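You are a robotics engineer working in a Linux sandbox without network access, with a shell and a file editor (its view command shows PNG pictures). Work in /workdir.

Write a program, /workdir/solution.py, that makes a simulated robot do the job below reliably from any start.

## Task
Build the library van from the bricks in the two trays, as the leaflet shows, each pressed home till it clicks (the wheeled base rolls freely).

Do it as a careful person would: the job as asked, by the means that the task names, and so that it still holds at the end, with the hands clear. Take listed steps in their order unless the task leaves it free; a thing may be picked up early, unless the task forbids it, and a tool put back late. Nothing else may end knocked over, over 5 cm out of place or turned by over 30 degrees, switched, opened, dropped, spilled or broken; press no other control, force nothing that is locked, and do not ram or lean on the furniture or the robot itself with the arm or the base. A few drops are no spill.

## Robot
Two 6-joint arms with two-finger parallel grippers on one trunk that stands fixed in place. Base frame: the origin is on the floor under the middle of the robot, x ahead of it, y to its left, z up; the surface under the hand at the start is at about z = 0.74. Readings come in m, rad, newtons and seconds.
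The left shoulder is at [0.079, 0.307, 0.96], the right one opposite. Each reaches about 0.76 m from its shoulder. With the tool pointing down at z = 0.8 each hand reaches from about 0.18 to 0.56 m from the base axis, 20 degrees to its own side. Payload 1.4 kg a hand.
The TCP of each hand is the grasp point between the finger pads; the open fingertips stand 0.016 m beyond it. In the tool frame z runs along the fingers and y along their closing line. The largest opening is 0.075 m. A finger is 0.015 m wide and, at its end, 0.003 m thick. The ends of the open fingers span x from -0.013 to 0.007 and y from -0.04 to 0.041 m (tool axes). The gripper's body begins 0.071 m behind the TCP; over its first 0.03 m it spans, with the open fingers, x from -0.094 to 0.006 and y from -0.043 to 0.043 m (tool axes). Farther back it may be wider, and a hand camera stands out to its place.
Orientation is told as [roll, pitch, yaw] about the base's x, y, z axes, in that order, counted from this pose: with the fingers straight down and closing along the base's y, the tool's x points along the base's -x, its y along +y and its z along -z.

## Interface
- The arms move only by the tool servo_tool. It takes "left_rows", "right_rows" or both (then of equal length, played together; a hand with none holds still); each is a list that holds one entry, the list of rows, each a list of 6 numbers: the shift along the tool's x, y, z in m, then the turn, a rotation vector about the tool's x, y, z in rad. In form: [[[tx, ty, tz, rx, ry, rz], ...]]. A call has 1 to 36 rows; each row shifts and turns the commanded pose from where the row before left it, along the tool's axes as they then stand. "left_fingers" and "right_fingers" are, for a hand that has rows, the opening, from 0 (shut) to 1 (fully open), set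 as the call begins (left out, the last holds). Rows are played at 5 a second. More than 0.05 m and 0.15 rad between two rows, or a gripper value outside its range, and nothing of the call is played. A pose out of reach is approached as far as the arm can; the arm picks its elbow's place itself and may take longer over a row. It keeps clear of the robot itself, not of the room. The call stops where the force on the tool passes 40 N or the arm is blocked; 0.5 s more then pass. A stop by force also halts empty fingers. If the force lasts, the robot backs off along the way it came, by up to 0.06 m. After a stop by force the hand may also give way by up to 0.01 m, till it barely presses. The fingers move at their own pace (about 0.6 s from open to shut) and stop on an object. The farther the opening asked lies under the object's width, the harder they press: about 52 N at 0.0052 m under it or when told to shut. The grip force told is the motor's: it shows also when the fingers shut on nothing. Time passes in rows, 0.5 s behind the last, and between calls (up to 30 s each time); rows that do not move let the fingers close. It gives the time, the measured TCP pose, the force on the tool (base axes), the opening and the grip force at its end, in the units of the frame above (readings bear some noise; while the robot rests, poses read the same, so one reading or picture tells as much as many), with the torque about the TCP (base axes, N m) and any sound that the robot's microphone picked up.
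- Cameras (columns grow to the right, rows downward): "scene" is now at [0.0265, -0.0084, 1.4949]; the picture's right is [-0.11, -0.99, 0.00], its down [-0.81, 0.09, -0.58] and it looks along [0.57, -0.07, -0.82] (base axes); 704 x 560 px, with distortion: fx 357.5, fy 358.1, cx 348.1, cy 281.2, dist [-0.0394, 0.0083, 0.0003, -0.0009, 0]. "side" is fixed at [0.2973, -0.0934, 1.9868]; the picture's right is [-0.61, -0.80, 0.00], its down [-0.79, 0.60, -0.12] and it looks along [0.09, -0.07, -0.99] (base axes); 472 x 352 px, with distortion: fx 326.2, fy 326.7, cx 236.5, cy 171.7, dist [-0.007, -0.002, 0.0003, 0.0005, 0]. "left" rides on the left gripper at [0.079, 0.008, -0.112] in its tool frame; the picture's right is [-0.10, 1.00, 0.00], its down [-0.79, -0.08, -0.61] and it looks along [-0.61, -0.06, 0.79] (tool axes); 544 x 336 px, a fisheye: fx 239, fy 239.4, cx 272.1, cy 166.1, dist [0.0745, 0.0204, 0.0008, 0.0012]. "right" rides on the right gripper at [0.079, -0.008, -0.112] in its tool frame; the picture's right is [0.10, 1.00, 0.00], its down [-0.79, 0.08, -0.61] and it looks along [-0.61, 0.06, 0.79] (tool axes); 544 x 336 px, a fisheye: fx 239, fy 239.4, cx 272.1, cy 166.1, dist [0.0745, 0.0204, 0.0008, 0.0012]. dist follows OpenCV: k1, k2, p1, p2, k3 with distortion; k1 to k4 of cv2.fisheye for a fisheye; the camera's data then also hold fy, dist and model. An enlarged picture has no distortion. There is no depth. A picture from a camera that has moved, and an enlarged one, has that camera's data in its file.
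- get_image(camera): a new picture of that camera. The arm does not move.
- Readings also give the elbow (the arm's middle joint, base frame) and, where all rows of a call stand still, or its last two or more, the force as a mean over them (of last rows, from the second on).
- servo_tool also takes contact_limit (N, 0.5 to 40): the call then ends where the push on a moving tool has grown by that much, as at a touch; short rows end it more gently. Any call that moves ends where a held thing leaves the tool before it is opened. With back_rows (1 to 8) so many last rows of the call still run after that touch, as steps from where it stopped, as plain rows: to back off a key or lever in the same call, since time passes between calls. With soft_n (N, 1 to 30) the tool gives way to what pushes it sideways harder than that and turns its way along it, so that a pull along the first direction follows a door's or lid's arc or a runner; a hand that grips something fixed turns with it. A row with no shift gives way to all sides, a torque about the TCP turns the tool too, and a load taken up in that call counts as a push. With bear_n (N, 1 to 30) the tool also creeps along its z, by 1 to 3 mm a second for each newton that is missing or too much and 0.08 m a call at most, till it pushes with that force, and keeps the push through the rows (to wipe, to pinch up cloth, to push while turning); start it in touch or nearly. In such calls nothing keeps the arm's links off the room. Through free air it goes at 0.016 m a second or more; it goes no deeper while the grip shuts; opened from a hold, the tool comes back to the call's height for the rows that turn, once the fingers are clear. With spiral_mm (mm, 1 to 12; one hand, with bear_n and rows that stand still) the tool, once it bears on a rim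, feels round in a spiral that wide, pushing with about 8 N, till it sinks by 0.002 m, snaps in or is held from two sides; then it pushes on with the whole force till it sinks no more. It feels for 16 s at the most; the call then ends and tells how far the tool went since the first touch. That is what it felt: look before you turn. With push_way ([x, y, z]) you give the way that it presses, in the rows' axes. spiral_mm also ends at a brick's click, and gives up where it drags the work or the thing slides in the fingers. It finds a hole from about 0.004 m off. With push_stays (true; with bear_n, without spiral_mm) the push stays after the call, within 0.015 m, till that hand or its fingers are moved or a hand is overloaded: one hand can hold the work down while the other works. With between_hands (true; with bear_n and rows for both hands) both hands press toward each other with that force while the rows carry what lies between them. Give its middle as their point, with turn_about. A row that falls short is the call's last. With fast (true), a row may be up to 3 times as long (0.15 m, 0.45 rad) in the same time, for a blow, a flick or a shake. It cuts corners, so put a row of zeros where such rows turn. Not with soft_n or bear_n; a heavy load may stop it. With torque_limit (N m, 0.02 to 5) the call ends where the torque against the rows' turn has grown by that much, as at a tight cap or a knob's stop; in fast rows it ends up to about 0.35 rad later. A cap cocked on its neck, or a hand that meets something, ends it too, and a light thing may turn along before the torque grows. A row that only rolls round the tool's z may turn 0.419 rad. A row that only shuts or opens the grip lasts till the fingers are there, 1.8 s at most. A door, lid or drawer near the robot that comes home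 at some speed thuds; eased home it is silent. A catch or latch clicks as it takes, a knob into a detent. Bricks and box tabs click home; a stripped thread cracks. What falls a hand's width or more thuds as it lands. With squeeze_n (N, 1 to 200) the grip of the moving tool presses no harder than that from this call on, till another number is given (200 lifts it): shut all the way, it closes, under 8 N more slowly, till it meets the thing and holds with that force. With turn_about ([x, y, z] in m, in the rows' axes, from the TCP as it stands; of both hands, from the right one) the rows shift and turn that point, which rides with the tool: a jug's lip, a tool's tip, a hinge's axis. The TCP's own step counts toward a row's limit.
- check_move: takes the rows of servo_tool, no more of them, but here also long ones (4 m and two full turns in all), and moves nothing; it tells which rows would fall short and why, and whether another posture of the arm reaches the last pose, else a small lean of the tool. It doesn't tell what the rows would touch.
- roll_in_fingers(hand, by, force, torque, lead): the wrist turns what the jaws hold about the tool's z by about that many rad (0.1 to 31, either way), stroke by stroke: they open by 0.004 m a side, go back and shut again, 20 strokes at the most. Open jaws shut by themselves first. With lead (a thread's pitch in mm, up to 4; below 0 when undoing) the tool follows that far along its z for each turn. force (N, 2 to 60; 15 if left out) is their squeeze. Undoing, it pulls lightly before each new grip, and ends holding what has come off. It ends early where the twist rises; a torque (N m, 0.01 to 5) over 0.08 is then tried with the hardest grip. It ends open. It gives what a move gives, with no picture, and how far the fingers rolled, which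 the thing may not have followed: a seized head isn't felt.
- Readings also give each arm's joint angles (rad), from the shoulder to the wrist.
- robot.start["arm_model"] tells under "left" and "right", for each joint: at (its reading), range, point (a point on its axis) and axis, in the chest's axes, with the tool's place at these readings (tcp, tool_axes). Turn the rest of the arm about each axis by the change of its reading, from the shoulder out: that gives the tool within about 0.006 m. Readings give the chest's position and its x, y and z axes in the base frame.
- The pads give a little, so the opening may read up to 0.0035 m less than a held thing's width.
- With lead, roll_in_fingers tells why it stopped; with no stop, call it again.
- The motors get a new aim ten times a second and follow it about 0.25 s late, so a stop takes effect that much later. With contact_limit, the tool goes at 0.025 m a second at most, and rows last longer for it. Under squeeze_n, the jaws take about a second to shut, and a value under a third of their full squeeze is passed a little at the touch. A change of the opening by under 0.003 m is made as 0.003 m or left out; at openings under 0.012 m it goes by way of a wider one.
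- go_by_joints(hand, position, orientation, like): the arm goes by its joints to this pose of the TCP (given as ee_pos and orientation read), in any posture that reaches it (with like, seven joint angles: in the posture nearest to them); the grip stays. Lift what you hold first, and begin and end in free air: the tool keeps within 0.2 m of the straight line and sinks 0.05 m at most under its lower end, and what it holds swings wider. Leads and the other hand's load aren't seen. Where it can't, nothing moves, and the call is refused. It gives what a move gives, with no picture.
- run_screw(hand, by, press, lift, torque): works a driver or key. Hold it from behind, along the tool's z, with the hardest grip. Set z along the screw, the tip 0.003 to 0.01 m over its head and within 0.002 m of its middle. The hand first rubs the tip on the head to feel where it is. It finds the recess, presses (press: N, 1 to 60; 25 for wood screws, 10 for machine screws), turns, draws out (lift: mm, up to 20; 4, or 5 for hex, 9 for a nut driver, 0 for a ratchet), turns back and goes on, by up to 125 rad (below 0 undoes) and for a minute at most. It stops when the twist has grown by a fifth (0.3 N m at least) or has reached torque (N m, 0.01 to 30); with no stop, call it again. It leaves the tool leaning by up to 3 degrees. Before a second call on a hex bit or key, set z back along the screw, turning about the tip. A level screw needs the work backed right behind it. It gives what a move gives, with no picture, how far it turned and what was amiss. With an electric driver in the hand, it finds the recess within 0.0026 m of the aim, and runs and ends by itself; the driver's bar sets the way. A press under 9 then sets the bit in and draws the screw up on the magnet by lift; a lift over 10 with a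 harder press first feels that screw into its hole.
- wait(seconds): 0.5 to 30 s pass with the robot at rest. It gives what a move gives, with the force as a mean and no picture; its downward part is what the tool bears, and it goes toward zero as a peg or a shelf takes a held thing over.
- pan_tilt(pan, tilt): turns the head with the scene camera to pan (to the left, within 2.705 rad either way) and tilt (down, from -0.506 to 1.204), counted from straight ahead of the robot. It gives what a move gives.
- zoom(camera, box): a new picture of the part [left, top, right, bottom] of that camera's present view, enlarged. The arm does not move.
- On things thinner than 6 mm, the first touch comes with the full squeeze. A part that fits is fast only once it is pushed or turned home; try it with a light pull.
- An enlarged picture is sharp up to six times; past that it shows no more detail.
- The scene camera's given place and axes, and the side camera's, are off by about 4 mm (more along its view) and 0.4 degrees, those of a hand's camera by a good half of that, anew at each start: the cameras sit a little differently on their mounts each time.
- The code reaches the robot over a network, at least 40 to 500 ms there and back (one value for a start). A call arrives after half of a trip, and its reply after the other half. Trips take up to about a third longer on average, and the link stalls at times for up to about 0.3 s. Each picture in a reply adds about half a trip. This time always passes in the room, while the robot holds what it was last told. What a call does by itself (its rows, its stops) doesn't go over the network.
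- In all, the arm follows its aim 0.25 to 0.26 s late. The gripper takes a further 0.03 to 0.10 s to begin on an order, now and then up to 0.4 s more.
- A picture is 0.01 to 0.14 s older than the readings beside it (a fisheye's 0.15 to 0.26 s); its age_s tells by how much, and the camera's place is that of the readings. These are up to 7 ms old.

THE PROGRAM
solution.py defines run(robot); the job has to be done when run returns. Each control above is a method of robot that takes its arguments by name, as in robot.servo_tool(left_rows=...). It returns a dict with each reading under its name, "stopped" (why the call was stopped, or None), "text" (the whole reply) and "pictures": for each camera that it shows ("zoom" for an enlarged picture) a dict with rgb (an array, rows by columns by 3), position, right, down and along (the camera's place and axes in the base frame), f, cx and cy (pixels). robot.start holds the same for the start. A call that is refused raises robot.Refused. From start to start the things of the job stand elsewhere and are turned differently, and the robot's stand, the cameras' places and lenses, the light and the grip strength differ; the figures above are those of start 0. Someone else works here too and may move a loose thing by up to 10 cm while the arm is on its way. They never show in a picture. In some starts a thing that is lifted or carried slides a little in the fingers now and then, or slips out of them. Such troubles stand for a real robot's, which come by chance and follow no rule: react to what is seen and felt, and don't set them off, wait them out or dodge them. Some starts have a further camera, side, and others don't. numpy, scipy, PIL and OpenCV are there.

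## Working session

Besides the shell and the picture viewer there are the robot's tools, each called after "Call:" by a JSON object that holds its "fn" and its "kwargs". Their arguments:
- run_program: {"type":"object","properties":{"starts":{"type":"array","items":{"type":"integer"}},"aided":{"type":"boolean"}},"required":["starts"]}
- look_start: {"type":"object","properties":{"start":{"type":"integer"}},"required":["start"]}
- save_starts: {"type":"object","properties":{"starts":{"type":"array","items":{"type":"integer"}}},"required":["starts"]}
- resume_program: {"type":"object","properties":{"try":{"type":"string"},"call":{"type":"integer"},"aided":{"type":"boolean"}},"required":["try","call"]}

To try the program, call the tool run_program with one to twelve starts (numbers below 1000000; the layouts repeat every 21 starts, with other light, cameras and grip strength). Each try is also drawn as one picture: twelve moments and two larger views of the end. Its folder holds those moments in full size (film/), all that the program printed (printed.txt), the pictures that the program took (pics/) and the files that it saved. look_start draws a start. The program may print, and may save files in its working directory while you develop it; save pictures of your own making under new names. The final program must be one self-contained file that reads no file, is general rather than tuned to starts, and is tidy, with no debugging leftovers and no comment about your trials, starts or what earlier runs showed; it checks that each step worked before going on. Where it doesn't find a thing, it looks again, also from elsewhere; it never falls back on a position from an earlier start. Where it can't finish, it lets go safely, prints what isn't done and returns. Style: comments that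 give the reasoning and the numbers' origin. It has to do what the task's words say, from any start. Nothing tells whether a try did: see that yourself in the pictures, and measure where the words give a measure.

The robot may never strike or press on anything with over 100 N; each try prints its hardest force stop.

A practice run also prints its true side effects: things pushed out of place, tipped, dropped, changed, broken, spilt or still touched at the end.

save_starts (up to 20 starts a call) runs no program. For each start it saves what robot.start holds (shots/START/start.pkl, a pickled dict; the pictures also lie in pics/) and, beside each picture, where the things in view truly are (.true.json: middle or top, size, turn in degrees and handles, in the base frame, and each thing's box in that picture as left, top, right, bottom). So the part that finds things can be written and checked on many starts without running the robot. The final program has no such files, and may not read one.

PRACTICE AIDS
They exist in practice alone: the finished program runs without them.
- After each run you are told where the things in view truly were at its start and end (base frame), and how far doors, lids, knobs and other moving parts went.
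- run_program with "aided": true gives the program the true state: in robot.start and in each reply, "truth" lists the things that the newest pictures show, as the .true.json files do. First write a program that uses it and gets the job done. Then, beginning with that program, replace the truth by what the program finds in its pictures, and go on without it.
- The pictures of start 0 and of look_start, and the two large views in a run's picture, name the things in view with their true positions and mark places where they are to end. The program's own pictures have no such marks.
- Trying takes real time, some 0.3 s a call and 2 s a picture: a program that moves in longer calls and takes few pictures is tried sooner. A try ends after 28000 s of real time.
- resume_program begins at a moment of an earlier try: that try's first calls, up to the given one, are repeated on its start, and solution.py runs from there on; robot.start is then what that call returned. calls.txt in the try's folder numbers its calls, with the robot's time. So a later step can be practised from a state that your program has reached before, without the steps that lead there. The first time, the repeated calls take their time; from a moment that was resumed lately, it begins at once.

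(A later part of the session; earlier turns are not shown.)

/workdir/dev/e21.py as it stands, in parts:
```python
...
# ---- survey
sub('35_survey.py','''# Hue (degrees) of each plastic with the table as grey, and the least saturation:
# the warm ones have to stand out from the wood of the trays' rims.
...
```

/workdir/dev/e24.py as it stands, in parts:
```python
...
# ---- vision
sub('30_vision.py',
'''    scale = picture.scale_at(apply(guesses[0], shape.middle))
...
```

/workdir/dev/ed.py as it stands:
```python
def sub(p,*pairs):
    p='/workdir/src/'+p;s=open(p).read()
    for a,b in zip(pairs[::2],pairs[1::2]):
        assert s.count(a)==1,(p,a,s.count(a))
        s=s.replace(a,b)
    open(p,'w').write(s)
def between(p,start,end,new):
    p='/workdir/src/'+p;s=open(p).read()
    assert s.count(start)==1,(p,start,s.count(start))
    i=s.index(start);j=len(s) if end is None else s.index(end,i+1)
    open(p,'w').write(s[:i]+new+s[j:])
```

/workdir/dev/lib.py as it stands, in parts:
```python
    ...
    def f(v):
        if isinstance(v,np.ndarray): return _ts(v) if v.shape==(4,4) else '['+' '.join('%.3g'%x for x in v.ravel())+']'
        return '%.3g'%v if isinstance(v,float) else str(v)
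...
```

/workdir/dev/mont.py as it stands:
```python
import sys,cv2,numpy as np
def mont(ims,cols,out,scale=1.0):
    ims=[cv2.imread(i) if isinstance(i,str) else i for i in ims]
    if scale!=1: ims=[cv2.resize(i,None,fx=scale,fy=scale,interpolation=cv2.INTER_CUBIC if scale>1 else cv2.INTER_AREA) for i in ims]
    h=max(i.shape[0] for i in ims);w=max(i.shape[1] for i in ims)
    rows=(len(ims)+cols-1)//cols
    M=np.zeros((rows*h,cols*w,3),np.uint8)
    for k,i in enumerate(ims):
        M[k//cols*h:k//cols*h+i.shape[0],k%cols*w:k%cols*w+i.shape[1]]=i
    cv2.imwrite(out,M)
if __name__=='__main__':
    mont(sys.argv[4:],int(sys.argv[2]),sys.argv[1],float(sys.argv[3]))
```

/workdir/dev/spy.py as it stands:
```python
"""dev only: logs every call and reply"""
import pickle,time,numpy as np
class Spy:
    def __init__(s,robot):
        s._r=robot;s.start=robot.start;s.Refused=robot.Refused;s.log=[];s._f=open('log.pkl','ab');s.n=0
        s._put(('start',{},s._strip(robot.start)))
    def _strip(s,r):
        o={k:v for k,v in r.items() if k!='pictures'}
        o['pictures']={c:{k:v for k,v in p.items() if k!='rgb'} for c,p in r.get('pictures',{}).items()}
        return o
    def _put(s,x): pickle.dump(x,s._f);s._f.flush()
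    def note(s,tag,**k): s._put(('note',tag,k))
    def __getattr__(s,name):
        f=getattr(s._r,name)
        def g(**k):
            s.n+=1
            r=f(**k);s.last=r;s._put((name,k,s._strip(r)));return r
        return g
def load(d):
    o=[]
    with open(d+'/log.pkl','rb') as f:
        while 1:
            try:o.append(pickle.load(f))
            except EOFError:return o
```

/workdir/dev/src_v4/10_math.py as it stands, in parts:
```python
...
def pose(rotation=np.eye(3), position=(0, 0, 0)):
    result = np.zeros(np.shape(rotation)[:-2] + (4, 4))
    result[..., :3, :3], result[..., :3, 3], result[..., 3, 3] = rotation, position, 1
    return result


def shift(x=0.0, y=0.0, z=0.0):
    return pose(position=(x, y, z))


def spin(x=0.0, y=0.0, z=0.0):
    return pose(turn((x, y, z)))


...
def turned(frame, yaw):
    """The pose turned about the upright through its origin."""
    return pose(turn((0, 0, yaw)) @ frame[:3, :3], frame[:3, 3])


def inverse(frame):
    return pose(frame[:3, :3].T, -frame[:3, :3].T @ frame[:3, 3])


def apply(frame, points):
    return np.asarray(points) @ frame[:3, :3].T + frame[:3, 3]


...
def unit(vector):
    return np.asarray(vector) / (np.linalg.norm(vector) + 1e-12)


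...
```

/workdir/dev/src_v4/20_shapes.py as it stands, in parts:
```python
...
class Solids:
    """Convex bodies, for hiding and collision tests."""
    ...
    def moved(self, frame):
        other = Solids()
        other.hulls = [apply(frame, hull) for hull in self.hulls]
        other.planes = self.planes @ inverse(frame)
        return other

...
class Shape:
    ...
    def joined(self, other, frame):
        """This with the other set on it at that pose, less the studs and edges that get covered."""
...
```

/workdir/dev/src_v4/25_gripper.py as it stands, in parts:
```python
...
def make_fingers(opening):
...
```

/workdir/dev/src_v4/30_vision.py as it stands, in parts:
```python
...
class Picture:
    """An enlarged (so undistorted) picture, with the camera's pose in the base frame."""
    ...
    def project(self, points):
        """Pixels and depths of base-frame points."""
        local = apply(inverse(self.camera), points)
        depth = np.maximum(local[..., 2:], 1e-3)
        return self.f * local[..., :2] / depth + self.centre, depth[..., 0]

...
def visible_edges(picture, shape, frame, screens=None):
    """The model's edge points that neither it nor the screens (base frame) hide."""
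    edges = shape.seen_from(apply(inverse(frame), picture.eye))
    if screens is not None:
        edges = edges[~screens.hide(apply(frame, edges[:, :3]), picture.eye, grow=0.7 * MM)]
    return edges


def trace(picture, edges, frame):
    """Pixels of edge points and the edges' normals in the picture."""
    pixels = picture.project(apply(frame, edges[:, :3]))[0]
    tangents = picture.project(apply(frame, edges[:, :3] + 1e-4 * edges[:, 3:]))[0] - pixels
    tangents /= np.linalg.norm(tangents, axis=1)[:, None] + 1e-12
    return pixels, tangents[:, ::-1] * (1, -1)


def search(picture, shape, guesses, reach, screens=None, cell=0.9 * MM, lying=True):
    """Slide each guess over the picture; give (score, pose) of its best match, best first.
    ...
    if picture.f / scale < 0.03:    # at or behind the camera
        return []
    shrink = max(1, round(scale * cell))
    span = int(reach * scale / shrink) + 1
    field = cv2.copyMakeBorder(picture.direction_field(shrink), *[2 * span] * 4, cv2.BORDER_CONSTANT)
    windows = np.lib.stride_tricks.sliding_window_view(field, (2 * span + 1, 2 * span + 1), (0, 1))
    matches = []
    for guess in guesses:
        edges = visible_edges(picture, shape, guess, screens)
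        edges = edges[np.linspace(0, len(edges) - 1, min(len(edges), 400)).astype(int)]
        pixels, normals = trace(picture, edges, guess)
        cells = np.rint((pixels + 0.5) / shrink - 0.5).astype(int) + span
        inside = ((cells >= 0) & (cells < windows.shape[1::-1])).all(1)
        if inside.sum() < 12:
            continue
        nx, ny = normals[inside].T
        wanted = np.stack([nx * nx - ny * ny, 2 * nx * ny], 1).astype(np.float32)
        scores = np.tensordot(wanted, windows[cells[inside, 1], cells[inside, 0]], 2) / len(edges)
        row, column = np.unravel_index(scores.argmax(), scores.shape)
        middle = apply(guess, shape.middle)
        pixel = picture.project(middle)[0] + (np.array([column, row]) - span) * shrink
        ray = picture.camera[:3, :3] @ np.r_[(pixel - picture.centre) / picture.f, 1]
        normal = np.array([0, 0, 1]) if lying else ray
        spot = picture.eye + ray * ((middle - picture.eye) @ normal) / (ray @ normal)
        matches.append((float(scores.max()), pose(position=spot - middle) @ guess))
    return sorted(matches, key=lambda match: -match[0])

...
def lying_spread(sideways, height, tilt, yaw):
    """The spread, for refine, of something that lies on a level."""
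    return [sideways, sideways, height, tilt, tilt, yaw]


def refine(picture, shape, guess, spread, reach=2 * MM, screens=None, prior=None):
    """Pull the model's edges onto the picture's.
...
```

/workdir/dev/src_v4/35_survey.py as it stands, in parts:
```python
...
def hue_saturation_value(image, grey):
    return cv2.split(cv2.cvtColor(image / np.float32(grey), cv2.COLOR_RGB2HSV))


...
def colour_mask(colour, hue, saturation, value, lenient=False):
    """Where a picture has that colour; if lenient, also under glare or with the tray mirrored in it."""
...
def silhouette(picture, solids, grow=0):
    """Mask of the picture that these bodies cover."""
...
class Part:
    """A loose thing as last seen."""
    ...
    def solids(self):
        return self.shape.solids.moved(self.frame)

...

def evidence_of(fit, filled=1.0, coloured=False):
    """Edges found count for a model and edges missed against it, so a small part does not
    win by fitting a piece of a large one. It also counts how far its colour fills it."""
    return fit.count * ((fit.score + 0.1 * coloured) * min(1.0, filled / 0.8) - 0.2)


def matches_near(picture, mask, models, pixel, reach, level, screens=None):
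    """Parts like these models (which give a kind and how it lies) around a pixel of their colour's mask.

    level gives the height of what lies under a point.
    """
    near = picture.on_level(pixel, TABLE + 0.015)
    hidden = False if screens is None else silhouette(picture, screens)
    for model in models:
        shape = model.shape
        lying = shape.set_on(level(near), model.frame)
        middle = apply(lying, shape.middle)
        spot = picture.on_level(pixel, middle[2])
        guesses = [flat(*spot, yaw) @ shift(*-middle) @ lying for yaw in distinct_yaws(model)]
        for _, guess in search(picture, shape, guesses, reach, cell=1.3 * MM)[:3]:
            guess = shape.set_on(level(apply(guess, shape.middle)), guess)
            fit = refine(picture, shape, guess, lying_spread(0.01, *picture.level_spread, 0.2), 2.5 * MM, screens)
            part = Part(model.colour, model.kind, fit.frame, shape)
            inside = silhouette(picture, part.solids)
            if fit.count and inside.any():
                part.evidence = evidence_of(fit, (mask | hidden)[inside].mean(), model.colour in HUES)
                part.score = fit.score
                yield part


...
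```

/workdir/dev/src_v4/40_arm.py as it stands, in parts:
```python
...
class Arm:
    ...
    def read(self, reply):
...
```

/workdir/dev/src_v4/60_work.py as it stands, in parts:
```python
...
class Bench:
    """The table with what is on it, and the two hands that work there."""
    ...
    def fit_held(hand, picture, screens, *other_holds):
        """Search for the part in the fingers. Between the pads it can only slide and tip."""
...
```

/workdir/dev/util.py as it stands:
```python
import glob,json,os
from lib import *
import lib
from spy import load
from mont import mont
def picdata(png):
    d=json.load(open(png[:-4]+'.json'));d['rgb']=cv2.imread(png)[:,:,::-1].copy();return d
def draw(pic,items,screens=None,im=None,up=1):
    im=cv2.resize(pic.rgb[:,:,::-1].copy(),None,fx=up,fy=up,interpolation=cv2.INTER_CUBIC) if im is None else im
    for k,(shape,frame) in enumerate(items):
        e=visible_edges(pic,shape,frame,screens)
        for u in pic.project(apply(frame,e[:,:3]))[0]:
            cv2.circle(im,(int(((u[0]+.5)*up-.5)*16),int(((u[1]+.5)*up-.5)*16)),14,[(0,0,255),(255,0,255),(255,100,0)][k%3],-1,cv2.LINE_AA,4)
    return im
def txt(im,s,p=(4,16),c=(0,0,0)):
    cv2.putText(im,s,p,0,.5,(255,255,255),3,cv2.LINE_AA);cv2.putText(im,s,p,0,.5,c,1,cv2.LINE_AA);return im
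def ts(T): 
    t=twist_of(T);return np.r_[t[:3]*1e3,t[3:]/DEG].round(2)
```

```bash
cd /workdir && cat >> dev/util.py <<'E'
import pickle
def keeps(d,tag=None):
    """records of keep.pkl, each with a loader of its picture"""
    L=[x for x in load(d) if x[0]!='note']
    Z=sorted(glob.glob(f'{d}/pics/*_zoom.png'),key=lambda f:int(f.split('/')[-1].split('_')[0]))
    F=dict(zip([n for n,x in enumerate(L) if x[0]=='zoom'],Z))
    with open(d+'/keep.pkl','rb') as f:
        while 1:
            try: k=pickle.load(f)
            except EOFError: return
            if tag in(None,k['tag']):
                k['file']=F.get(k['n']);k['pic']=lambda k=k:Picture(picdata(k['file']),k['camera']);yield k
def mounted_of(d):
    S={str(s):s for st in LEAFLET for s in st};o=[];cur=None
    for l in open(d+'/notes.txt'):
        if ' MOUNT ' in l: cur=S[l.split('slot=')[1].strip()]
        if ' SEATED ' in l: o.append(cur)
    V=[SHAPES['base']]
    for s in o: V.append(V[-1].joined(SHAPES[s.kind],s.frame))
    return o,V
E
cat > dev/v3.py <<'E'
import os;os.environ["OMP_NUM_THREADS"]=os.environ["OPENBLAS_NUM_THREADS"]="1"
import sys,time; sys.path.insert(0,'/workdir/dev')
from util import *
cv2.setNumThreads(1)
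def right_row(picture,shape,fit,spread,screens,prior=None):
    steps=[shift(x*PITCH,y*PITCH) for x,y in((1,0),(-1,0),(2,0),(-2,0),(0,1),(0,-1))]
    while True:
        other=max((refine(picture,shape,fit.frame@s,spread,2*MM,screens) for s in steps),key=lambda f:f.score)
        R.append(other.score/fit.score)
        if other.score<1.03*fit.score+0.005: return fit
        fit=other
def new(picture,shape,frame,reach,rough,screens,van):
    sight=unit(apply(frame,shape.middle)-picture.eye)
    depth=reach*np.linalg.norm(sight[:2])+2*MM
    guesses=[shift(*sight*depth*far)@turned(frame,yaw*DEG) for far in((0,-.4,.4,-.8,.8) if reach>8*MM else(0,-.7,.7)) for yaw in((-8,-4,0,4,8) if reach>8*MM else(0,))]
    spread = [0.01] * 3 + [0.1] * 3 if rough else lying_spread(0.005, 0.005, 0.02, 0.1)
    fits=[refine(picture,shape,g,spread,3*MM,screens) for _,g in search(picture,shape,guesses,reach,screens,lying=False)[:4]]
    fit=max(fits,key=lambda f:f.score)
    fit=refine(picture,shape,fit.frame,spread,1.2*MM,screens)
    if van: fit=right_row(picture,shape,fit,spread,screens)
    return fit
for d in sys.argv[2:]:
    _,V=mounted_of(d);out=[];T=[];RR=[];D=[]
    for i,k in enumerate(keeps(d,'locate')):
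        col,kind,frame,reach,rough,hulls,m=k['keep'];old=k['k']['score']
        if i%int(sys.argv[1]) and old>.33: continue
        shape=V[m] if kind=='base' else SHAPES[kind];R=[]
        pic=k['pic']();t=time.time();f=new(pic,shape,frame,reach,rough,Solids(hulls),kind=='base');T.append(time.time()-t);RR+=R[-1:]
        dd=np.linalg.norm((f.frame-k['frames'][0])[:3,3])*1e3;D.append(f.score-old)
        if dd>2.5 and max(old,f.score)>.15: out.append('%d %s %.2f>%.2f d%.0f'%(k['n'],kind[0]+kind[-3::2],old,f.score,dd))
    print(d[-2:],len(T),'t %.2f'%np.mean(T),'gain %.3f'%np.median(D),'alias',np.percentile(RR or [0],[50,90,100]).round(2),' | '.join(out),flush=True)
E
(python dev/v3.py 3 runs/031_start{68,75,64,71} & python dev/v3.py 3 runs/031_start{73,65,66,77}; wait)
```

```text
68 12 t 0.66 gain 0.001 alias [0.8  0.93 1.06] 72 bae 0.13>0.43 d7 | 86 bae 0.13>0.43 d7 | 100 bae 0.13>0.43 d7 | 114 bae 0.13>0.43 d5 | 142 bae 0.13>0.42 d7
75 46 t 0.56 gain 0.000 alias [0.71 0.87 1.13] 298 bae 0.33>0.53 d32 | 310 bae 0.30>0.57 d32 | 312 bae 0.28>0.56 d31 | 314 bae 0.27>0.55 d31 | 326 bae 0.35>0.56 d32 | 340 bae 0.34>0.54 d32
73 70 t 0.50 gain -0.000 alias [0.6  0.81 0.95] 272 s24 0.17>0.17 d30
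65 71 t 0.52 gain -0.000 alias [0.65 0.78 0.88] 
64 74 t 0.55 gain 0.000 alias [0.61 0.81 0.84] 183 b24 0.30>0.24 d41 | 200 bae 0.28>0.51 d32 | 417 b12 0.20>0.41 d26
66 69 t 0.40 gain -0.000 alias [0.7  0.86 0.95] 874 w14 0.38>0.27 d16
71 73 t 0.44 gain -0.000 alias [0.65 0.76 0.85] 945 w14 0.25>0.25 d32 | 947 w14 0.22>0.17 d30
77 78 t 0.48 gain -0.000 alias [0.64 0.9  1.01] 
```

```bash
cd /workdir && python - <<'E'
s=open('dev/v3.py').read()
s=s.replace("""    guesses=[shift(*sight*depth*far)@turned(frame,yaw*DEG) for far in((0,-.4,.4,-.8,.8) if reach>8*MM else(0,-.7,.7)) for yaw in((-8,-4,0,4,8) if reach>8*MM else(0,))]
""","""    guesses=[m for far in((0,-.4,.4,-.8,.8) if reach>8*MM else(0,-.7,.7)) for _,m in search(picture,shape,[shift(*sight*depth*far)@turned(frame,yaw*DEG)  for yaw in((-8,-4,0,4,8) if reach>8*MM else(0,))],reach,screens,lying=False)[:1]]
""").replace("for _,g in search(picture,shape,guesses,reach,screens,lying=False)[:4]]","for g in guesses]")
s=s.replace("R.append(other.score/fit.score)","R.append(other.score/fit.score*(fit.score>.18)*(np.linalg.norm((other.frame-fit.frame)[:3,3])>.008))").replace("RR+=R[-1:]","RR+=R[-1:];out+=['%d alias%.2f'%(k['n'],R[-1])] if R and R[-1]>.88 else []")
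s=s.replace("if i%int(sys.argv[1]) and old>.33: continue","if i%int(sys.argv[1]) and old>.33 and kind[0]!='w': continue")
open('dev/v3.py','w').write(s)
E
(python dev/v3.py 3 runs/031_start{68,75,64,71,67} & python dev/v3.py 3 runs/031_start{73,65,66,77}; wait)
```

```text
68 12 t 0.61 gain 0.142 alias [0.8  0.8  0.81] 72 bae 0.13>0.43 d7 | 86 bae 0.13>0.43 d7 | 100 bae 0.13>0.43 d7 | 114 bae 0.13>0.43 d5 | 128 bae 0.13>0.43 d8 | 142 bae 0.13>0.42 d7
75 48 t 0.48 gain 0.000 alias [0.7  0.86 0.89] 298 bae 0.33>0.53 d32 | 310 bae 0.30>0.57 d32 | 312 bae 0.28>0.56 d31 | 314 alias0.89 | 314 bae 0.27>0.55 d31 | 326 bae 0.35>0.56 d32 | 340 bae 0.34>0.54 d32
73 91 t 0.42 gain -0.000 alias [0.6  0.81 0.95] 272 s24 0.17>0.20 d28 | 389 alias0.95 | 1497 alias0.93
64 87 t 0.47 gain -0.000 alias [0.61 0.81 0.84] 183 b24 0.30>0.26 d41 | 200 bae 0.28>0.51 d32 | 417 b12 0.20>0.41 d26
65 92 t 0.44 gain -0.000 alias [0.65 0.78 0.88] 
66 80 t 0.37 gain 0.000 alias [0.7  0.86 0.95] 63 alias0.94 | 864 w14 0.52>0.33 d3 | 874 w14 0.38>0.27 d16 | 1121 alias0.95
71 91 t 0.43 gain -0.000 alias [0.65 0.76 0.85] 945 w14 0.25>0.45 d30 | 947 w14 0.22>0.19 d27
67 75 t 0.45 gain -0.000 alias [0.65 0.81 0.91] 271 alias0.91 | 285 alias0.89
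77 92 t 0.44 gain -0.000 alias [0.64 0.9  1.01] 73 alias0.91 | 325 alias0.88 | 1109 alias0.99 | 1115 alias1.01
```

```bash
cd /workdir && python dev/mont.py dev/m1.png 4 0.6 runs/031_start66/fits/{0864,0874,0063,1121}.jpg runs/031_start77/fits/{1109,1115}.jpg runs/031_start73/fits/0389.jpg runs/031_start71/fits/0945.jpg; grep -E "^(864|874) loc" runs/031_start66/notes.txt; grep -E "^(945|947) loc" runs/031_start71/notes.txt
```

```text
864 locate hand=right part=white window 1x4 score=0.524 miss=[-0.1 -0.6 0.5 -0.2 -0.1 0.1]
874 locate hand=right part=white window 1x4 score=0.379 miss=[28.3 -0.9 0.3 -0.6 -1.3 -1.7]
945 locate hand=left part=white window 1x4 score=0.254 miss=[31.6 -4.4 4.4 -0.5 -1.2 1.0]
947 locate hand=left part=white window 1x4 score=0.225 miss=[-30.0 1.5 -0.7 -0.2 -2.2 -0.7]
```

View /workdir/dev/m1.png

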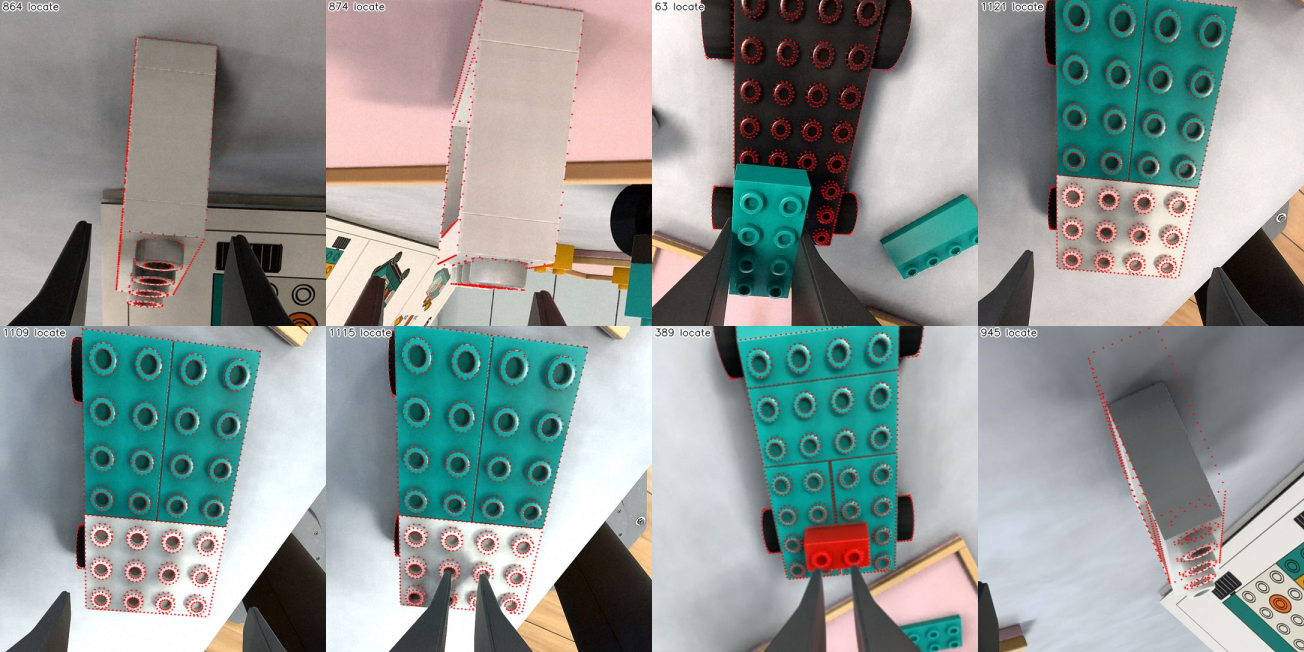

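```bash
cd /workdir && awk '$1>=858 && $1<=880' runs/031_start66/notes.txt | grep -E "PICK|PUT|hold|locate|down|shut" | cut -c1-150; cat > dev/e25.py <<'E'
from ed import *
sub('30_vision.py',
"""        edges = visible_edges(picture, shape, guess, screens)
        edges = edges[np.linspace(0, len(edges) - 1, min(len(edges), 400)).astype(int)]
        pixels, normals = trace(picture, edges, guess)
        cells = np.rint((pixels + 0.5) / shrink - 0.5).astype(int) + span
""","""        pixels, normals = trace(picture, visible_edges(picture, shape, guess, screens), guess)
        cells = np.rint((pixels + 0.5) / shrink - 0.5).astype(int) + span
        # One point to a cell, or a face seen edge-on would outweigh the rest; and 400 are enough.
        chosen = np.sort(np.unique(cells @ (1, 1j), return_index=True)[1])
        chosen = chosen[np.linspace(0, len(chosen) - 1, min(len(chosen), 400)).astype(int)]
        cells, normals = cells[chosen], normals[chosen]
""",
"2) / len(edges)\n","2) / len(cells)\n")
open('/workdir/src/30_vision.py','a').write('''

def evidence_of(fit, filled=1.0, coloured=False):
    """Edges found count for a model and edges missed against it, so a small part does not
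    win by fitting a piece of a large one. It also counts how far its colour fills it."""
    return fit.count * ((fit.score + 0.1 * coloured) * min(1.0, filled / 0.8) - 0.2)


def fit_near(picture, shape, frame, reach, spread, screens):
    """The best fit within reach of that pose."""
    # Sliding a guess over the picture keeps its size, so there are guesses at several distances.
    sight = unit(apply(frame, shape.middle) - picture.eye)
    depth, wide, guesses = reach * np.linalg.norm(sight[:2]) + 2 * MM, reach > 8 * MM, [frame]
    for far in (0, -0.4, 0.4, -0.8, 0.8) if wide else (0, -0.7, 0.7):
        turns_of_it = [shift(*sight * depth * far) @ turned(frame, yaw * DEG) for yaw in range(-8 * wide, 8 * wide + 1, 4)]
        guesses += [match for _, match in search(picture, shape, turns_of_it, reach, screens, lying=False)[:1]]
    fit = max((refine(picture, shape, guess, spread, 3 * MM, screens) for guess in guesses), key=lambda fit: fit.score)
    return refine(picture, shape, fit.frame, spread, 1.2 * MM, screens)


def in_right_row(picture, shape, fit, spread, screens):
    """Studs repeat and the van rolls easily, so a fair fit can be whole rows off. This moves it to the best row."""
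    while True:
        other = max((refine(picture, shape, fit.frame @ shift(x * PITCH, y * PITCH), spread, 2 * MM, screens)
                     for x, y in ((1, 0), (-1, 0), (2, 0), (-2, 0), (0, 1), (0, -1))), key=evidence_of)
        if evidence_of(other) < 1.1 * max(evidence_of(fit), 0) + 5:
            return fit
        fit = refine(picture, shape, other.frame, spread, 1.2 * MM, screens)
''')
between('35_survey.py','def evidence_of','def matches_near','')
E
cd dev && python e25.py && cd .. && cat > dev/v3.py <<'E'
import os;os.environ["OMP_NUM_THREADS"]=os.environ["OPENBLAS_NUM_THREADS"]="1"
import sys,time; sys.path.insert(0,'/workdir/dev')
from util import *
cv2.setNumThreads(1)
for d in sys.argv[2:]:
    _,V=mounted_of(d);out=[];T=[];RR=[];D=[];ok=[]
    for i,k in enumerate(keeps(d,'locate')):
        col,kind,frame,reach,rough,hulls,m=k['keep'];old=k['k']['score']
        if i%int(sys.argv[1]) and old>.33 and kind[0]!='w': continue
        shape=V[m] if kind=='base' else SHAPES[kind];S=Solids(hulls)
        spread = [0.01] * 3 + [0.1] * 3 if rough else lying_spread(0.005, 0.005, 0.02, 0.1)
        pic=k['pic']();t=time.time();f=fit_near(pic,shape,frame,reach,spread,S)
        if kind=='base':
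            f=in_right_row(pic,shape,f,spread,S);T.append(time.time()-t)
            if f.score>.18:
                O=[refine(pic,shape,f.frame@shift(x*PITCH),spread,2*MM,S) for x in(-1,1)]
                RR.append(max([evidence_of(o)/evidence_of(f) for o in O if np.linalg.norm((o.frame-f.frame)[:3,3])>.008]+[0]))
                if RR[-1]>.9: out.append('%d alias%.2f'%(k['n'],RR[-1]))
                x=[-3,-2,-1,1,2,3][len(RR)%6];g=in_right_row(pic,shape,refine(pic,shape,f.frame@shift(x*PITCH),spread,2*MM,S),spread,S)
                if np.linalg.norm((g.frame-f.frame)[:3,3])>.003: out.append('%d stays%d %.2f/%.2f'%(k['n'],x,g.score,f.score))
        dd=np.linalg.norm((f.frame-k['frames'][0])[:3,3])*1e3;D.append(f.score-old)
        if dd>2.5 and max(old,f.score)>.15: out.append('%d %s %.2f>%.2f d%.0f'%(k['n'],kind[0]+kind[-3::2],old,f.score,dd))
    print(d[-2:],len(D),'t %.2f'%np.mean(T),'alias',np.percentile(RR or [0],[50,90,100]).round(2),' | '.join(out),flush=True)
E
(python dev/v3.py 3 runs/031_start{68,75,64,71,67} & python dev/v3.py 3 runs/031_start{73,65,66,77}; wait)
```

```text
860 locate hand=right part=white window 1x4 score=0.481 miss=[1.5 -0.3 0.8 -0.1 -0.7 0.2]
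862 locate hand=right part=white window 1x4 score=0.484 miss=[-0.4 0.7 -0.5 0.5 0.2 -0.4]
864 locate hand=right part=white window 1x4 score=0.524 miss=[-0.1 -0.6 0.5 -0.2 -0.1 0.1]
866   shut miss=[3.3 -0.3 0.8 0.1 0.3 -0.1] force=[-0.1 0.1 0.8] opening=0.0143
868 hold score=0.405 miss=[-0.5 0.3 -1.6 0.7 -1.8 -0.1] opening=0.0143 hold=[16.3 -0.0 24.3 -166.4 0.0 68.5]
868 PUT hand=right part=white window 1x4 at=[427.0 -300.0 746.0 -0.0 -0.0 -120.0]
870 hold score=0.402 miss=[2.9 -0.7 14.6 -1.9 -10.4 0.5] opening=0.015 hold=[17.1 -0.3 25.9 -164.8 0.3 70.8]
871   down miss=[-19.8 -1.3 -0.7 -0.9 -2.0 0.4] force=[-2 4 12]
874 locate hand=right part=white window 1x4 score=0.379 miss=[28.3 -0.9 0.3 -0.6 -1.3 -1.7]
874 PICK hand=right part=white window 1x4 cost=0 reach=0.36
876 locate hand=right part=white window 1x4 score=0.587 miss=[1.0 1.0 -0.3 0.6 0.7 -0.5]
878 locate hand=right part=white window 1x4 score=0.503 miss=[-0.3 0.7 0.2 0.1 0.1 -0.1]
880 locate hand=right part=white window 1x4 score=0.511 miss=[0.3 -0.3 -0.0 -0.1 -0.1 0.1]
68 12 t 1.39 alias [0.59 0.6  0.6 ] 72 bae 0.13>0.43 d7 | 86 bae 0.13>0.43 d7 | 100 bae 0.13>0.43 d7 | 114 bae 0.13>0.43 d5 | 128 bae 0.13>0.43 d8 | 142 bae 0.13>0.42 d7
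73 91 t 1.14 alias [0.23 0.57 0.73] 272 s24 0.17>0.48 d32 | 463 stays3 0.21/0.47 | 1270 stays3 0.08/0.36
75 48 t 0.89 alias [0.46 0.67 0.72] 298 bae 0.33>0.53 d32 | 310 bae 0.30>0.57 d32 | 312 bae 0.28>0.55 d31 | 314 bae 0.27>0.55 d31 | 326 bae 0.35>0.56 d32 | 340 bae 0.34>0.55 d32 | 551 stays-3 0.23/0.53
65 92 t 1.15 alias [0.3  0.55 0.77] 
64 87 t 1.39 alias [0.32 0.6  0.68] 183 b24 0.30>0.26 d41 | 200 bae 0.28>0.51 d32 | 417 b12 0.20>0.41 d26
66 80 t 1.13 alias [0.35 0.7  0.79] 851 stays3 0.07/0.33 | 874 w14 0.38>0.26 d22
71 91 t 1.35 alias [0.33 0.62 0.71] 931 w14 0.24>0.44 d3 | 945 w14 0.25>0.45 d30 | 947 w14 0.22>0.19 d27 | 961 w14 0.27>0.44 d4 | 1413 stays3 0.42/0.52
77 92 t 1.09 alias [0.28 0.7  0.84] 1156 stays-3 0.37/0.58
67 75 t 1.20 alias [0.41 0.66 0.85] 
```

```bash
cd /workdir && sed -i 's/for x, y in ((1, 0), (-1, 0), (2, 0), (-2, 0), (0, 1), (0, -1))), key=evidence_of)/for x, y in [(x, 0) for x in (-3, -2, -1, 1, 2, 3)] + [(0, -1), (0, 1)]), key=evidence_of)/' src/30_vision.py && cat > dev/v4.py <<'E'
import os;os.environ["OMP_NUM_THREADS"]=os.environ["OPENBLAS_NUM_THREADS"]="1"
import sys,time; sys.path.insert(0,'/workdir/dev')
from util import *
d='runs/031_start73';ims=[]
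for k in keeps(d):
    if k['tag'] in('hold','measure') and (682<k['n']<700 or k['n'] in(706,710,750,800,801,900,901,952,965)):
        tool=k['keep'][1] if k['tag']=='hold' else k['keep'][3]
        print(k['n'],k['tag'],ts(inverse(tool)@k['frames'][0]@spin(0,0,-math.pi/2)@spin(0,math.pi,0))[:3], (inverse(tool)@k['frames'][0])[:2,2].round(3),k['k'].get('score',k['k'].get('scores')))
        if k['n'] in(683,686,697,952):
            pic=k['pic']();im=draw(pic,[(SHAPES['brick 1x2'],k['frames'][0])],up=2);c=pic.project(apply(k['frames'][0],SHAPES['brick 1x2'].middle))[0].astype(int)*2
            im=cv2.copyMakeBorder(im,400,400,400,400,0)[c[1]+150:c[1]+650,c[0]+80:c[0]+720];ims.append(txt((255*(im/255)**.6).astype(np.uint8),str(k['n'])))
mont(ims,2,'dev/m1.png',.9)
E
python dev/v4.py
```

```text
683 hold [ 1.37 -0.03 24.7 ] [0.001 0.001] 0.5158866025051762
686 hold [ 0.95  0.03 25.58] [-0.013 -0.005] 0.4214385938656981
689 measure [ 1.1  -0.05 25.44] [-0.014 -0.005] [0.371 0.392]
691 measure [ 1.   -0.02 25.5 ] [-0.014 -0.004] [0.39  0.395]
693 measure [ 0.8  -0.05 25.78] [-0.013 -0.002] [0.314 0.373]
695 measure [ 0.48 -0.08 26.25] [-0.013 -0.003] [0.316 0.369]
697 measure [ 0.34 -0.09 26.46] [-0.014 -0.003] [0.321 0.377]
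699 measure [ 0.34 -0.08 26.48] [-0.014 -0.002] [0.326 0.365]
706 measure [ 0.88 -0.09 25.74] [-0.014 -0.001] [0.414 0.394]
710 measure [ 1.05 -0.11 25.53] [-0.013 -0.   ] [0.327 0.383]
750 measure [ 0.42 -0.12 26.39] [-0.014 -0.001] [0.291 0.363]
800 measure [ 0.39 -0.07 26.31] [-0.013 -0.002] [0.321 0.36 ]
901 measure [ 0.62 -0.13 26.04] [-0.01   0.001] [0.335 0.364]
952 measure [ 2.33  0.12 23.73] [-0.014 -0.002] [0.337 0.356]
965 measure [ 1.88  0.01 24.45] [-0.017 -0.003] [0.325 0.372]
```

View /workdir/dev/m1.png

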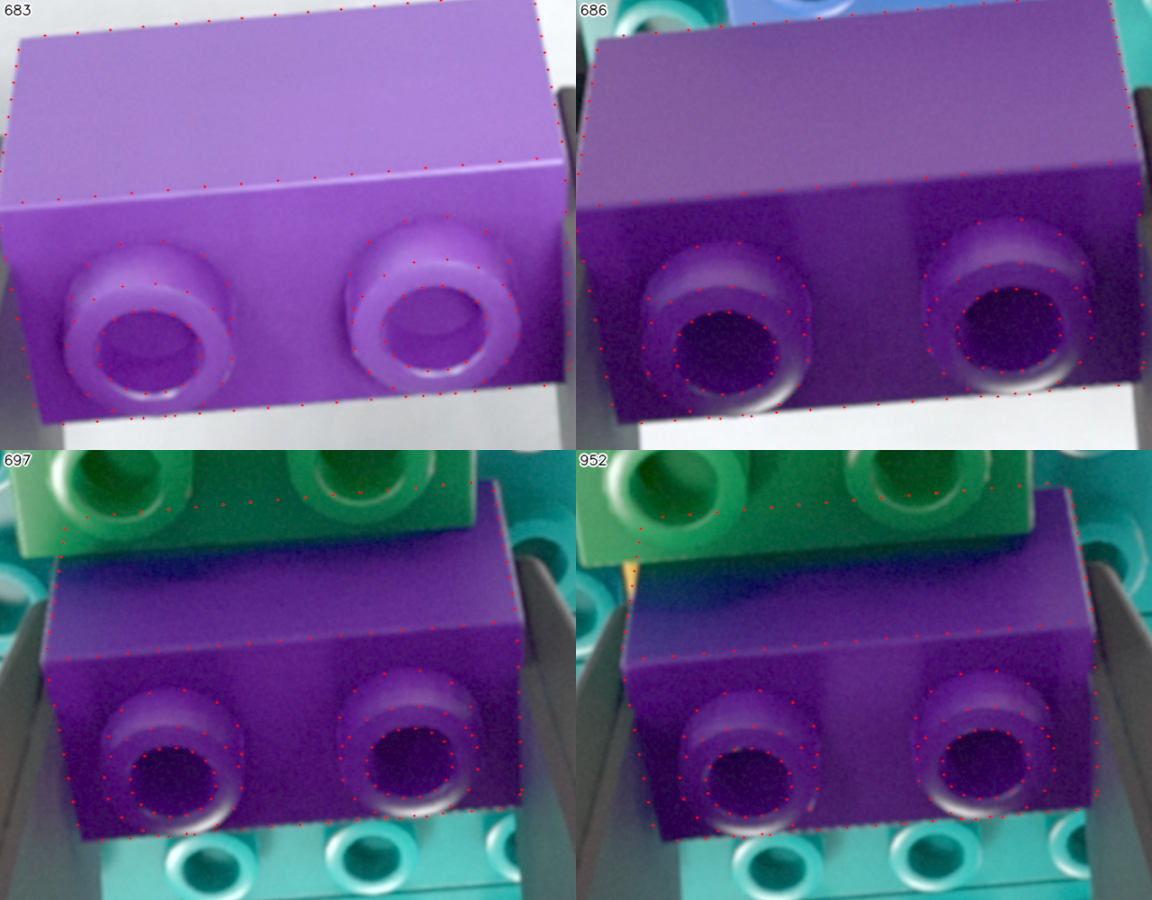

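```bash
cd /workdir && for s in 64 65 66 67 71 73 77; do echo -n "$s: "; grep -A2 " SEATED" runs/031_start$s/notes.txt | grep "locate" | sed -E 's/.*score=([0-9.]{3,4})[0-9]* miss=\[([^ ]*) .*/\2/' | tr '\n' ' '; echo; done; awk '$1>=168 && $1<=186' runs/031_start64/notes.txt | grep -vE " travel | ck " | cut -c1-150
```

```text
64: -0.8 -0.0 -0.1 -0.7 -0.0 -0.6 -0.4 -1.1 -2.0 -0.7 -1.5 -0.0 -0.8 -0.5 -2.5 -0.2 0.4 0.1 0.4 -0.4 
65: 0.8 1.6 0.0 0.5 1.7 -0.2 1.2 2.8 1.9 0.0 0.4 1.3 0.8 2.2 1.0 1.4 2.3 -0.0 1.7 0.3 
66: 0.6 -0.2 -1.0 0.2 0.0 0.3 -0.0 2.1 0.1 0.2 1.1 0.4 -0.2 -0.0 3.8 2.3 -0.1 0.1 0.2 -0.5 
67: -0.0 -0.2 0.1 0.2 -0.4 -0.5 -0.1 -0.9 0.1 -0.8 -0.3 -0.7 -0.5 -0.5 0.2 -0.2 -0.3 -1.0 0.7 -1.2 
71: 0.5 -0.4 -0.5 -0.4 -0.3 -4.3 -1.4 -0.4 -0.3 -1.2 -0.7 -0.0 -0.3 0.0 -1.5 0.9 0.3 -0.1 0.4 -0.5 
73: 2.4 -3.2 -1.5 -0.1 6.4 -0.7 -1.1 0.0 1.4 0.2 0.8 1.0 0.6 0.2 0.1 0.1 1.2 0.6 2.4 0.0 
77: 3.7 1.3 -0.1 -0.0 0.6 0.1 0.2 2.4 -0.8 -0.9 2.7 3.8 0.8 -1.1 -3.7 -0.3 0.3 0.4 -6.7 4.1 
169 locate hand=right part=teal brick 2x4 score=0.518 miss=[0.1 0.0 0.1 0.0 0.1 -0.2]
169   above miss=[-1.1 1.3 -26.3 -0.3 -0.0 0.0] room=5.7
171 locate hand=right part=teal brick 2x4 score=0.506 miss=[0.6 -0.2 0.3 -0.0 -0.1 -0.0]
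171   above miss=[-1.7 0.1 -26.2 0.0 0.0 -0.0] room=5.7
173 locate hand=right part=teal brick 2x4 score=0.519 miss=[-1.1 -0.1 -0.2 0.0 0.1 -0.1]
173   above miss=[0.5 0.9 -25.9 -0.2 -0.1 -0.1] room=5.7
174   at grip miss=[0.7 1.3 -0.9 -0.2 0.1 -0.1] force=[1.2 0.6 -1.1]
175   shut miss=[0.8 1.6 -0.9 -0.3 0.1 -0.1] force=[-3.5 -1.1 -0.1] opening=0.0627
177 hold score=0.52 miss=[-0.4 0.4 -4.9 19.0 0.1 0.1] opening=0.0627 hold=[8.3 0.0 19.5 -100.9 -100.9 41.7]
177 PUT hand=right part=teal brick 2x4 at=[466.0 -390.0 746.0 0.0 0.0 15.0]
179 hold score=0.336 miss=[3.9 0.2 -4.8 1.4 0.2 -0.9] opening=0.0627 hold=[12.0 -0.4 22.6 -88.1 -87.9 54.9]
180   down miss=[-6.6 8.3 -4.3 -1.0 1.0 -0.9] force=[-0.1 1 9.2]
183 locate hand=right part=teal brick 2x4 score=0.298 miss=[-8.9 32.7 2.7 1.7 0.2 9.7]
183 PICK hand=right part=teal brick 2x4 cost=0.15 reach=0.404
185 locate hand=right part=teal brick 2x4 score=0.393 miss=[-16.5 -35.0 -2.0 -0.6 2.0 146.9]
185 TROUBLE what=the teal brick 2x4 lies otherwise than was thought
185 PICK hand=right part=teal brick 2x4 cost=0.15 reach=0.412
```

```bash
cd /workdir && cat > dev/v5.py <<'E'
import os;os.environ["OMP_NUM_THREADS"]=os.environ["OPENBLAS_NUM_THREADS"]="1"
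import sys,time,types; sys.path.insert(0,'/workdir/dev')
from util import *
cv2.setNumThreads(1)
for d in sys.argv[1:]:
    C=collections.defaultdict(list);out=[];prev=None
    for k in keeps(d):
        if k['tag']=='locate':
            col,kind,frame,reach,rough,hulls,m=k['keep']
            if kind=='base' or k['k']['score']<.3 or reach<.008: continue
            pic=k['pic']();tones=hue_saturation_value(pic.smooth,np.percentile(pic.smooth,80))
            ins=silhouette(pic,SHAPES[kind].bodies.moved(k['frames'][0]))&~silhouette(pic,Solids(hulls[:8]))
            C[col].append(colour_mask(col,*tones,lenient=True)[ins].mean())
        elif k['tag']=='hold':
            kind,tool=k['keep'];old=k['k']['score'];miss=ts(k['k']['miss'])
            if abs(miss[:3]).max()>3 or abs(miss[3:]).max()>4 or old<.35:
                h=types.SimpleNamespace(held=Part('x',kind),tool=tool,hold=k['k']['hold'],mount=inverse(tool)@k['camera'])
                f=Bench.fit_held(h,k['pic'](),make_fingers(k['k']['opening']).solids.moved(tool));m2=ts(inverse(tool@h.hold)@f.frame)
                out.append('  %d %s %.2f %s'%(k['n'],kind,old,miss.round().astype(int))+('' if abs(m2-miss).max()<1.5 else ' -> %.2f %s'%(f.score,m2.round().astype(int))))
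    print(d[-2:],' '.join('%s %.2f/%.2f'%(c[:3],min(v),np.median(v)) for c,v in C.items()),*out,sep='\n',flush=True)
E
(python dev/v5.py runs/031_start{75,64,71,67} & python dev/v5.py runs/031_start{73,65,66,77}; wait)
```

```text
75
tea 0.84/0.98 whi 0.90/0.93 red 1.00/1.00 yel 0.99/1.00
  73 base 0.40 [ 0  9  0 18  0  0] -> 0.10 [-1  1 -2  4  1  0]
73
tea 0.94/0.98 red 1.00/1.00 yel 0.95/0.99 blu 0.85/0.93 gre 0.99/0.99 pur 0.83/0.99 ora 0.98/1.00 whi 0.59/0.93
  56 base 0.32 [-1  0  0  0  0  0]
  59 base 0.28 [0 0 0 0 0 0]
  190 brick 2x4 0.52 [-3 -1  1  0  9  0]
  266 slope 2x4 0.37 [-2  2 -5 10  0 -3]
  509 brick 1x2 0.48 [ 0 -2 -2 17  0  0] -> 0.45 [ 0 -1  0  0  0  0]
  648 brick 1x2 0.54 [ 1 -6 -2 19 -5  1]
  1547 round 1x1 0.46 [ 0  1  0  0  0 15] -> 0.45 [0 1 0 0 0 0]
  1646 slope 2x2 0.51 [ 0  0 -5 18  1 -1]
64
whi 0.88/0.95 tea 0.67/0.98 red 0.99/1.00 yel 0.98/1.00 blu 0.93/0.99 gre 0.94/0.99 pur 0.95/0.99 ora 1.00/1.00
  61 base 0.34 [0 0 0 0 0 0]
  177 brick 2x4 0.52 [ 0  0 -5 19  0  0]
  179 brick 2x4 0.34 [ 4  0 -5  1  0 -1] -> 0.46 [11 -2 -2 -7  2 -2]
  411 brick 1x2 0.51 [-1 -1  1 18  3  1]
  413 brick 1x2 0.32 [  0   2   1 -13   0   0] -> 0.34 [  0   2   2 -17   0  -1]
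  608 brick 1x2 0.50 [ 3 -7 -7 20  0 -1] -> 0.47 [0 0 0 0 0 0]
65
yel 1.00/1.00 tea 0.45/0.98 red 1.00/1.00 blu 0.91/0.91 gre 0.84/0.99 pur 0.96/0.97 ora 1.00/1.00 whi 0.63/0.92
  45 base 0.31 [0 0 0 0 0 0]
  189 brick 2x4 0.41 [ 0  5 -4 17  0  0]
  191 brick 2x4 0.30 [  4 -17 -11  -2  -2  -2]
  558 brick 1x2 0.52 [ 0 -2 -4 19  0 -1]
  1119 plate 2x4 0.43 [ 0  0 -5  3  0  0]
  1284 round 1x1 0.41 [ 1  0 -1  0  0 29] -> 0.41 [ 1  0 -1  0  0  0]
  1286 round 1x1 0.34 [0 0 0 0 0 0]
71
tea 0.68/0.98 red 1.00/1.00 yel 0.96/1.00 blu 1.00/1.00 gre 0.94/0.98 pur 0.98/1.00 ora 0.99/1.00 whi 0.05/0.94
  42 base 0.34 [0 0 0 0 0 0]
  975 window 1x4 0.46 [-5 -1  0 -1 -3  1] -> 0.46 [-4 -1 -1 -1 -6  1]
  977 window 1x4 0.55 [  2   0  -5   1 -10   0]
  1114 plate 2x4 0.42 [-3  0  0  0  0  1]
  1301 round 1x1 0.47 [ 0 -1  0  0  0 31] -> 0.47 [ 0 -1  0  0  0  0]
67
gre 0.91/0.95 tea 0.94/0.99 red 0.98/0.99 yel 0.92/0.99 blu 0.98/0.99 pur 0.99/0.99 ora 0.92/0.99 whi 0.70/0.98
  1107 round 1x1 0.43 [ 0  2  0  1  0 30] -> 0.46 [0 2 0 1 0 0]
66
tea 0.89/0.97 red 0.98/0.99 yel 0.99/1.00 blu 0.97/0.99 gre 0.97/0.97 pur 0.98/0.99 ora 1.00/1.00 whi 0.92/0.98
  41 base 0.34 [0 0 0 0 0 0]
  870 window 1x4 0.40 [  3  -1  15  -2 -10   1]
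  1188 round 1x1 0.45 [  0   0  -2   0   0 -45] -> 0.43 [ 0  0 -2  0  0  0]
77
gre 0.94/0.95 tea 0.93/0.99 whi 0.77/0.91 red 0.98/1.00 yel 0.99/1.00 blu 0.98/0.99 pur 0.96/0.99 ora 0.99/1.00
  81 base 0.37 [-2  5  0 10  0  0]
  807 window 1x4 0.33 [0 0 0 0 0 0]
```

```bash
cd /workdir && python dev/mont.py dev/m1.png 5 0.5 runs/031_start64/fits/{0608,0177,0179,0411,0413}.jpg runs/031_start73/fits/{0509,0648,1646}.jpg runs/031_start75/fits/0073.jpg runs/031_start65/fits/{0189,0191,0558}.jpg runs/031_start66/fits/0870.jpg runs/031_start71/fits/{0975,0977}.jpg
```

```text
(no output)
```

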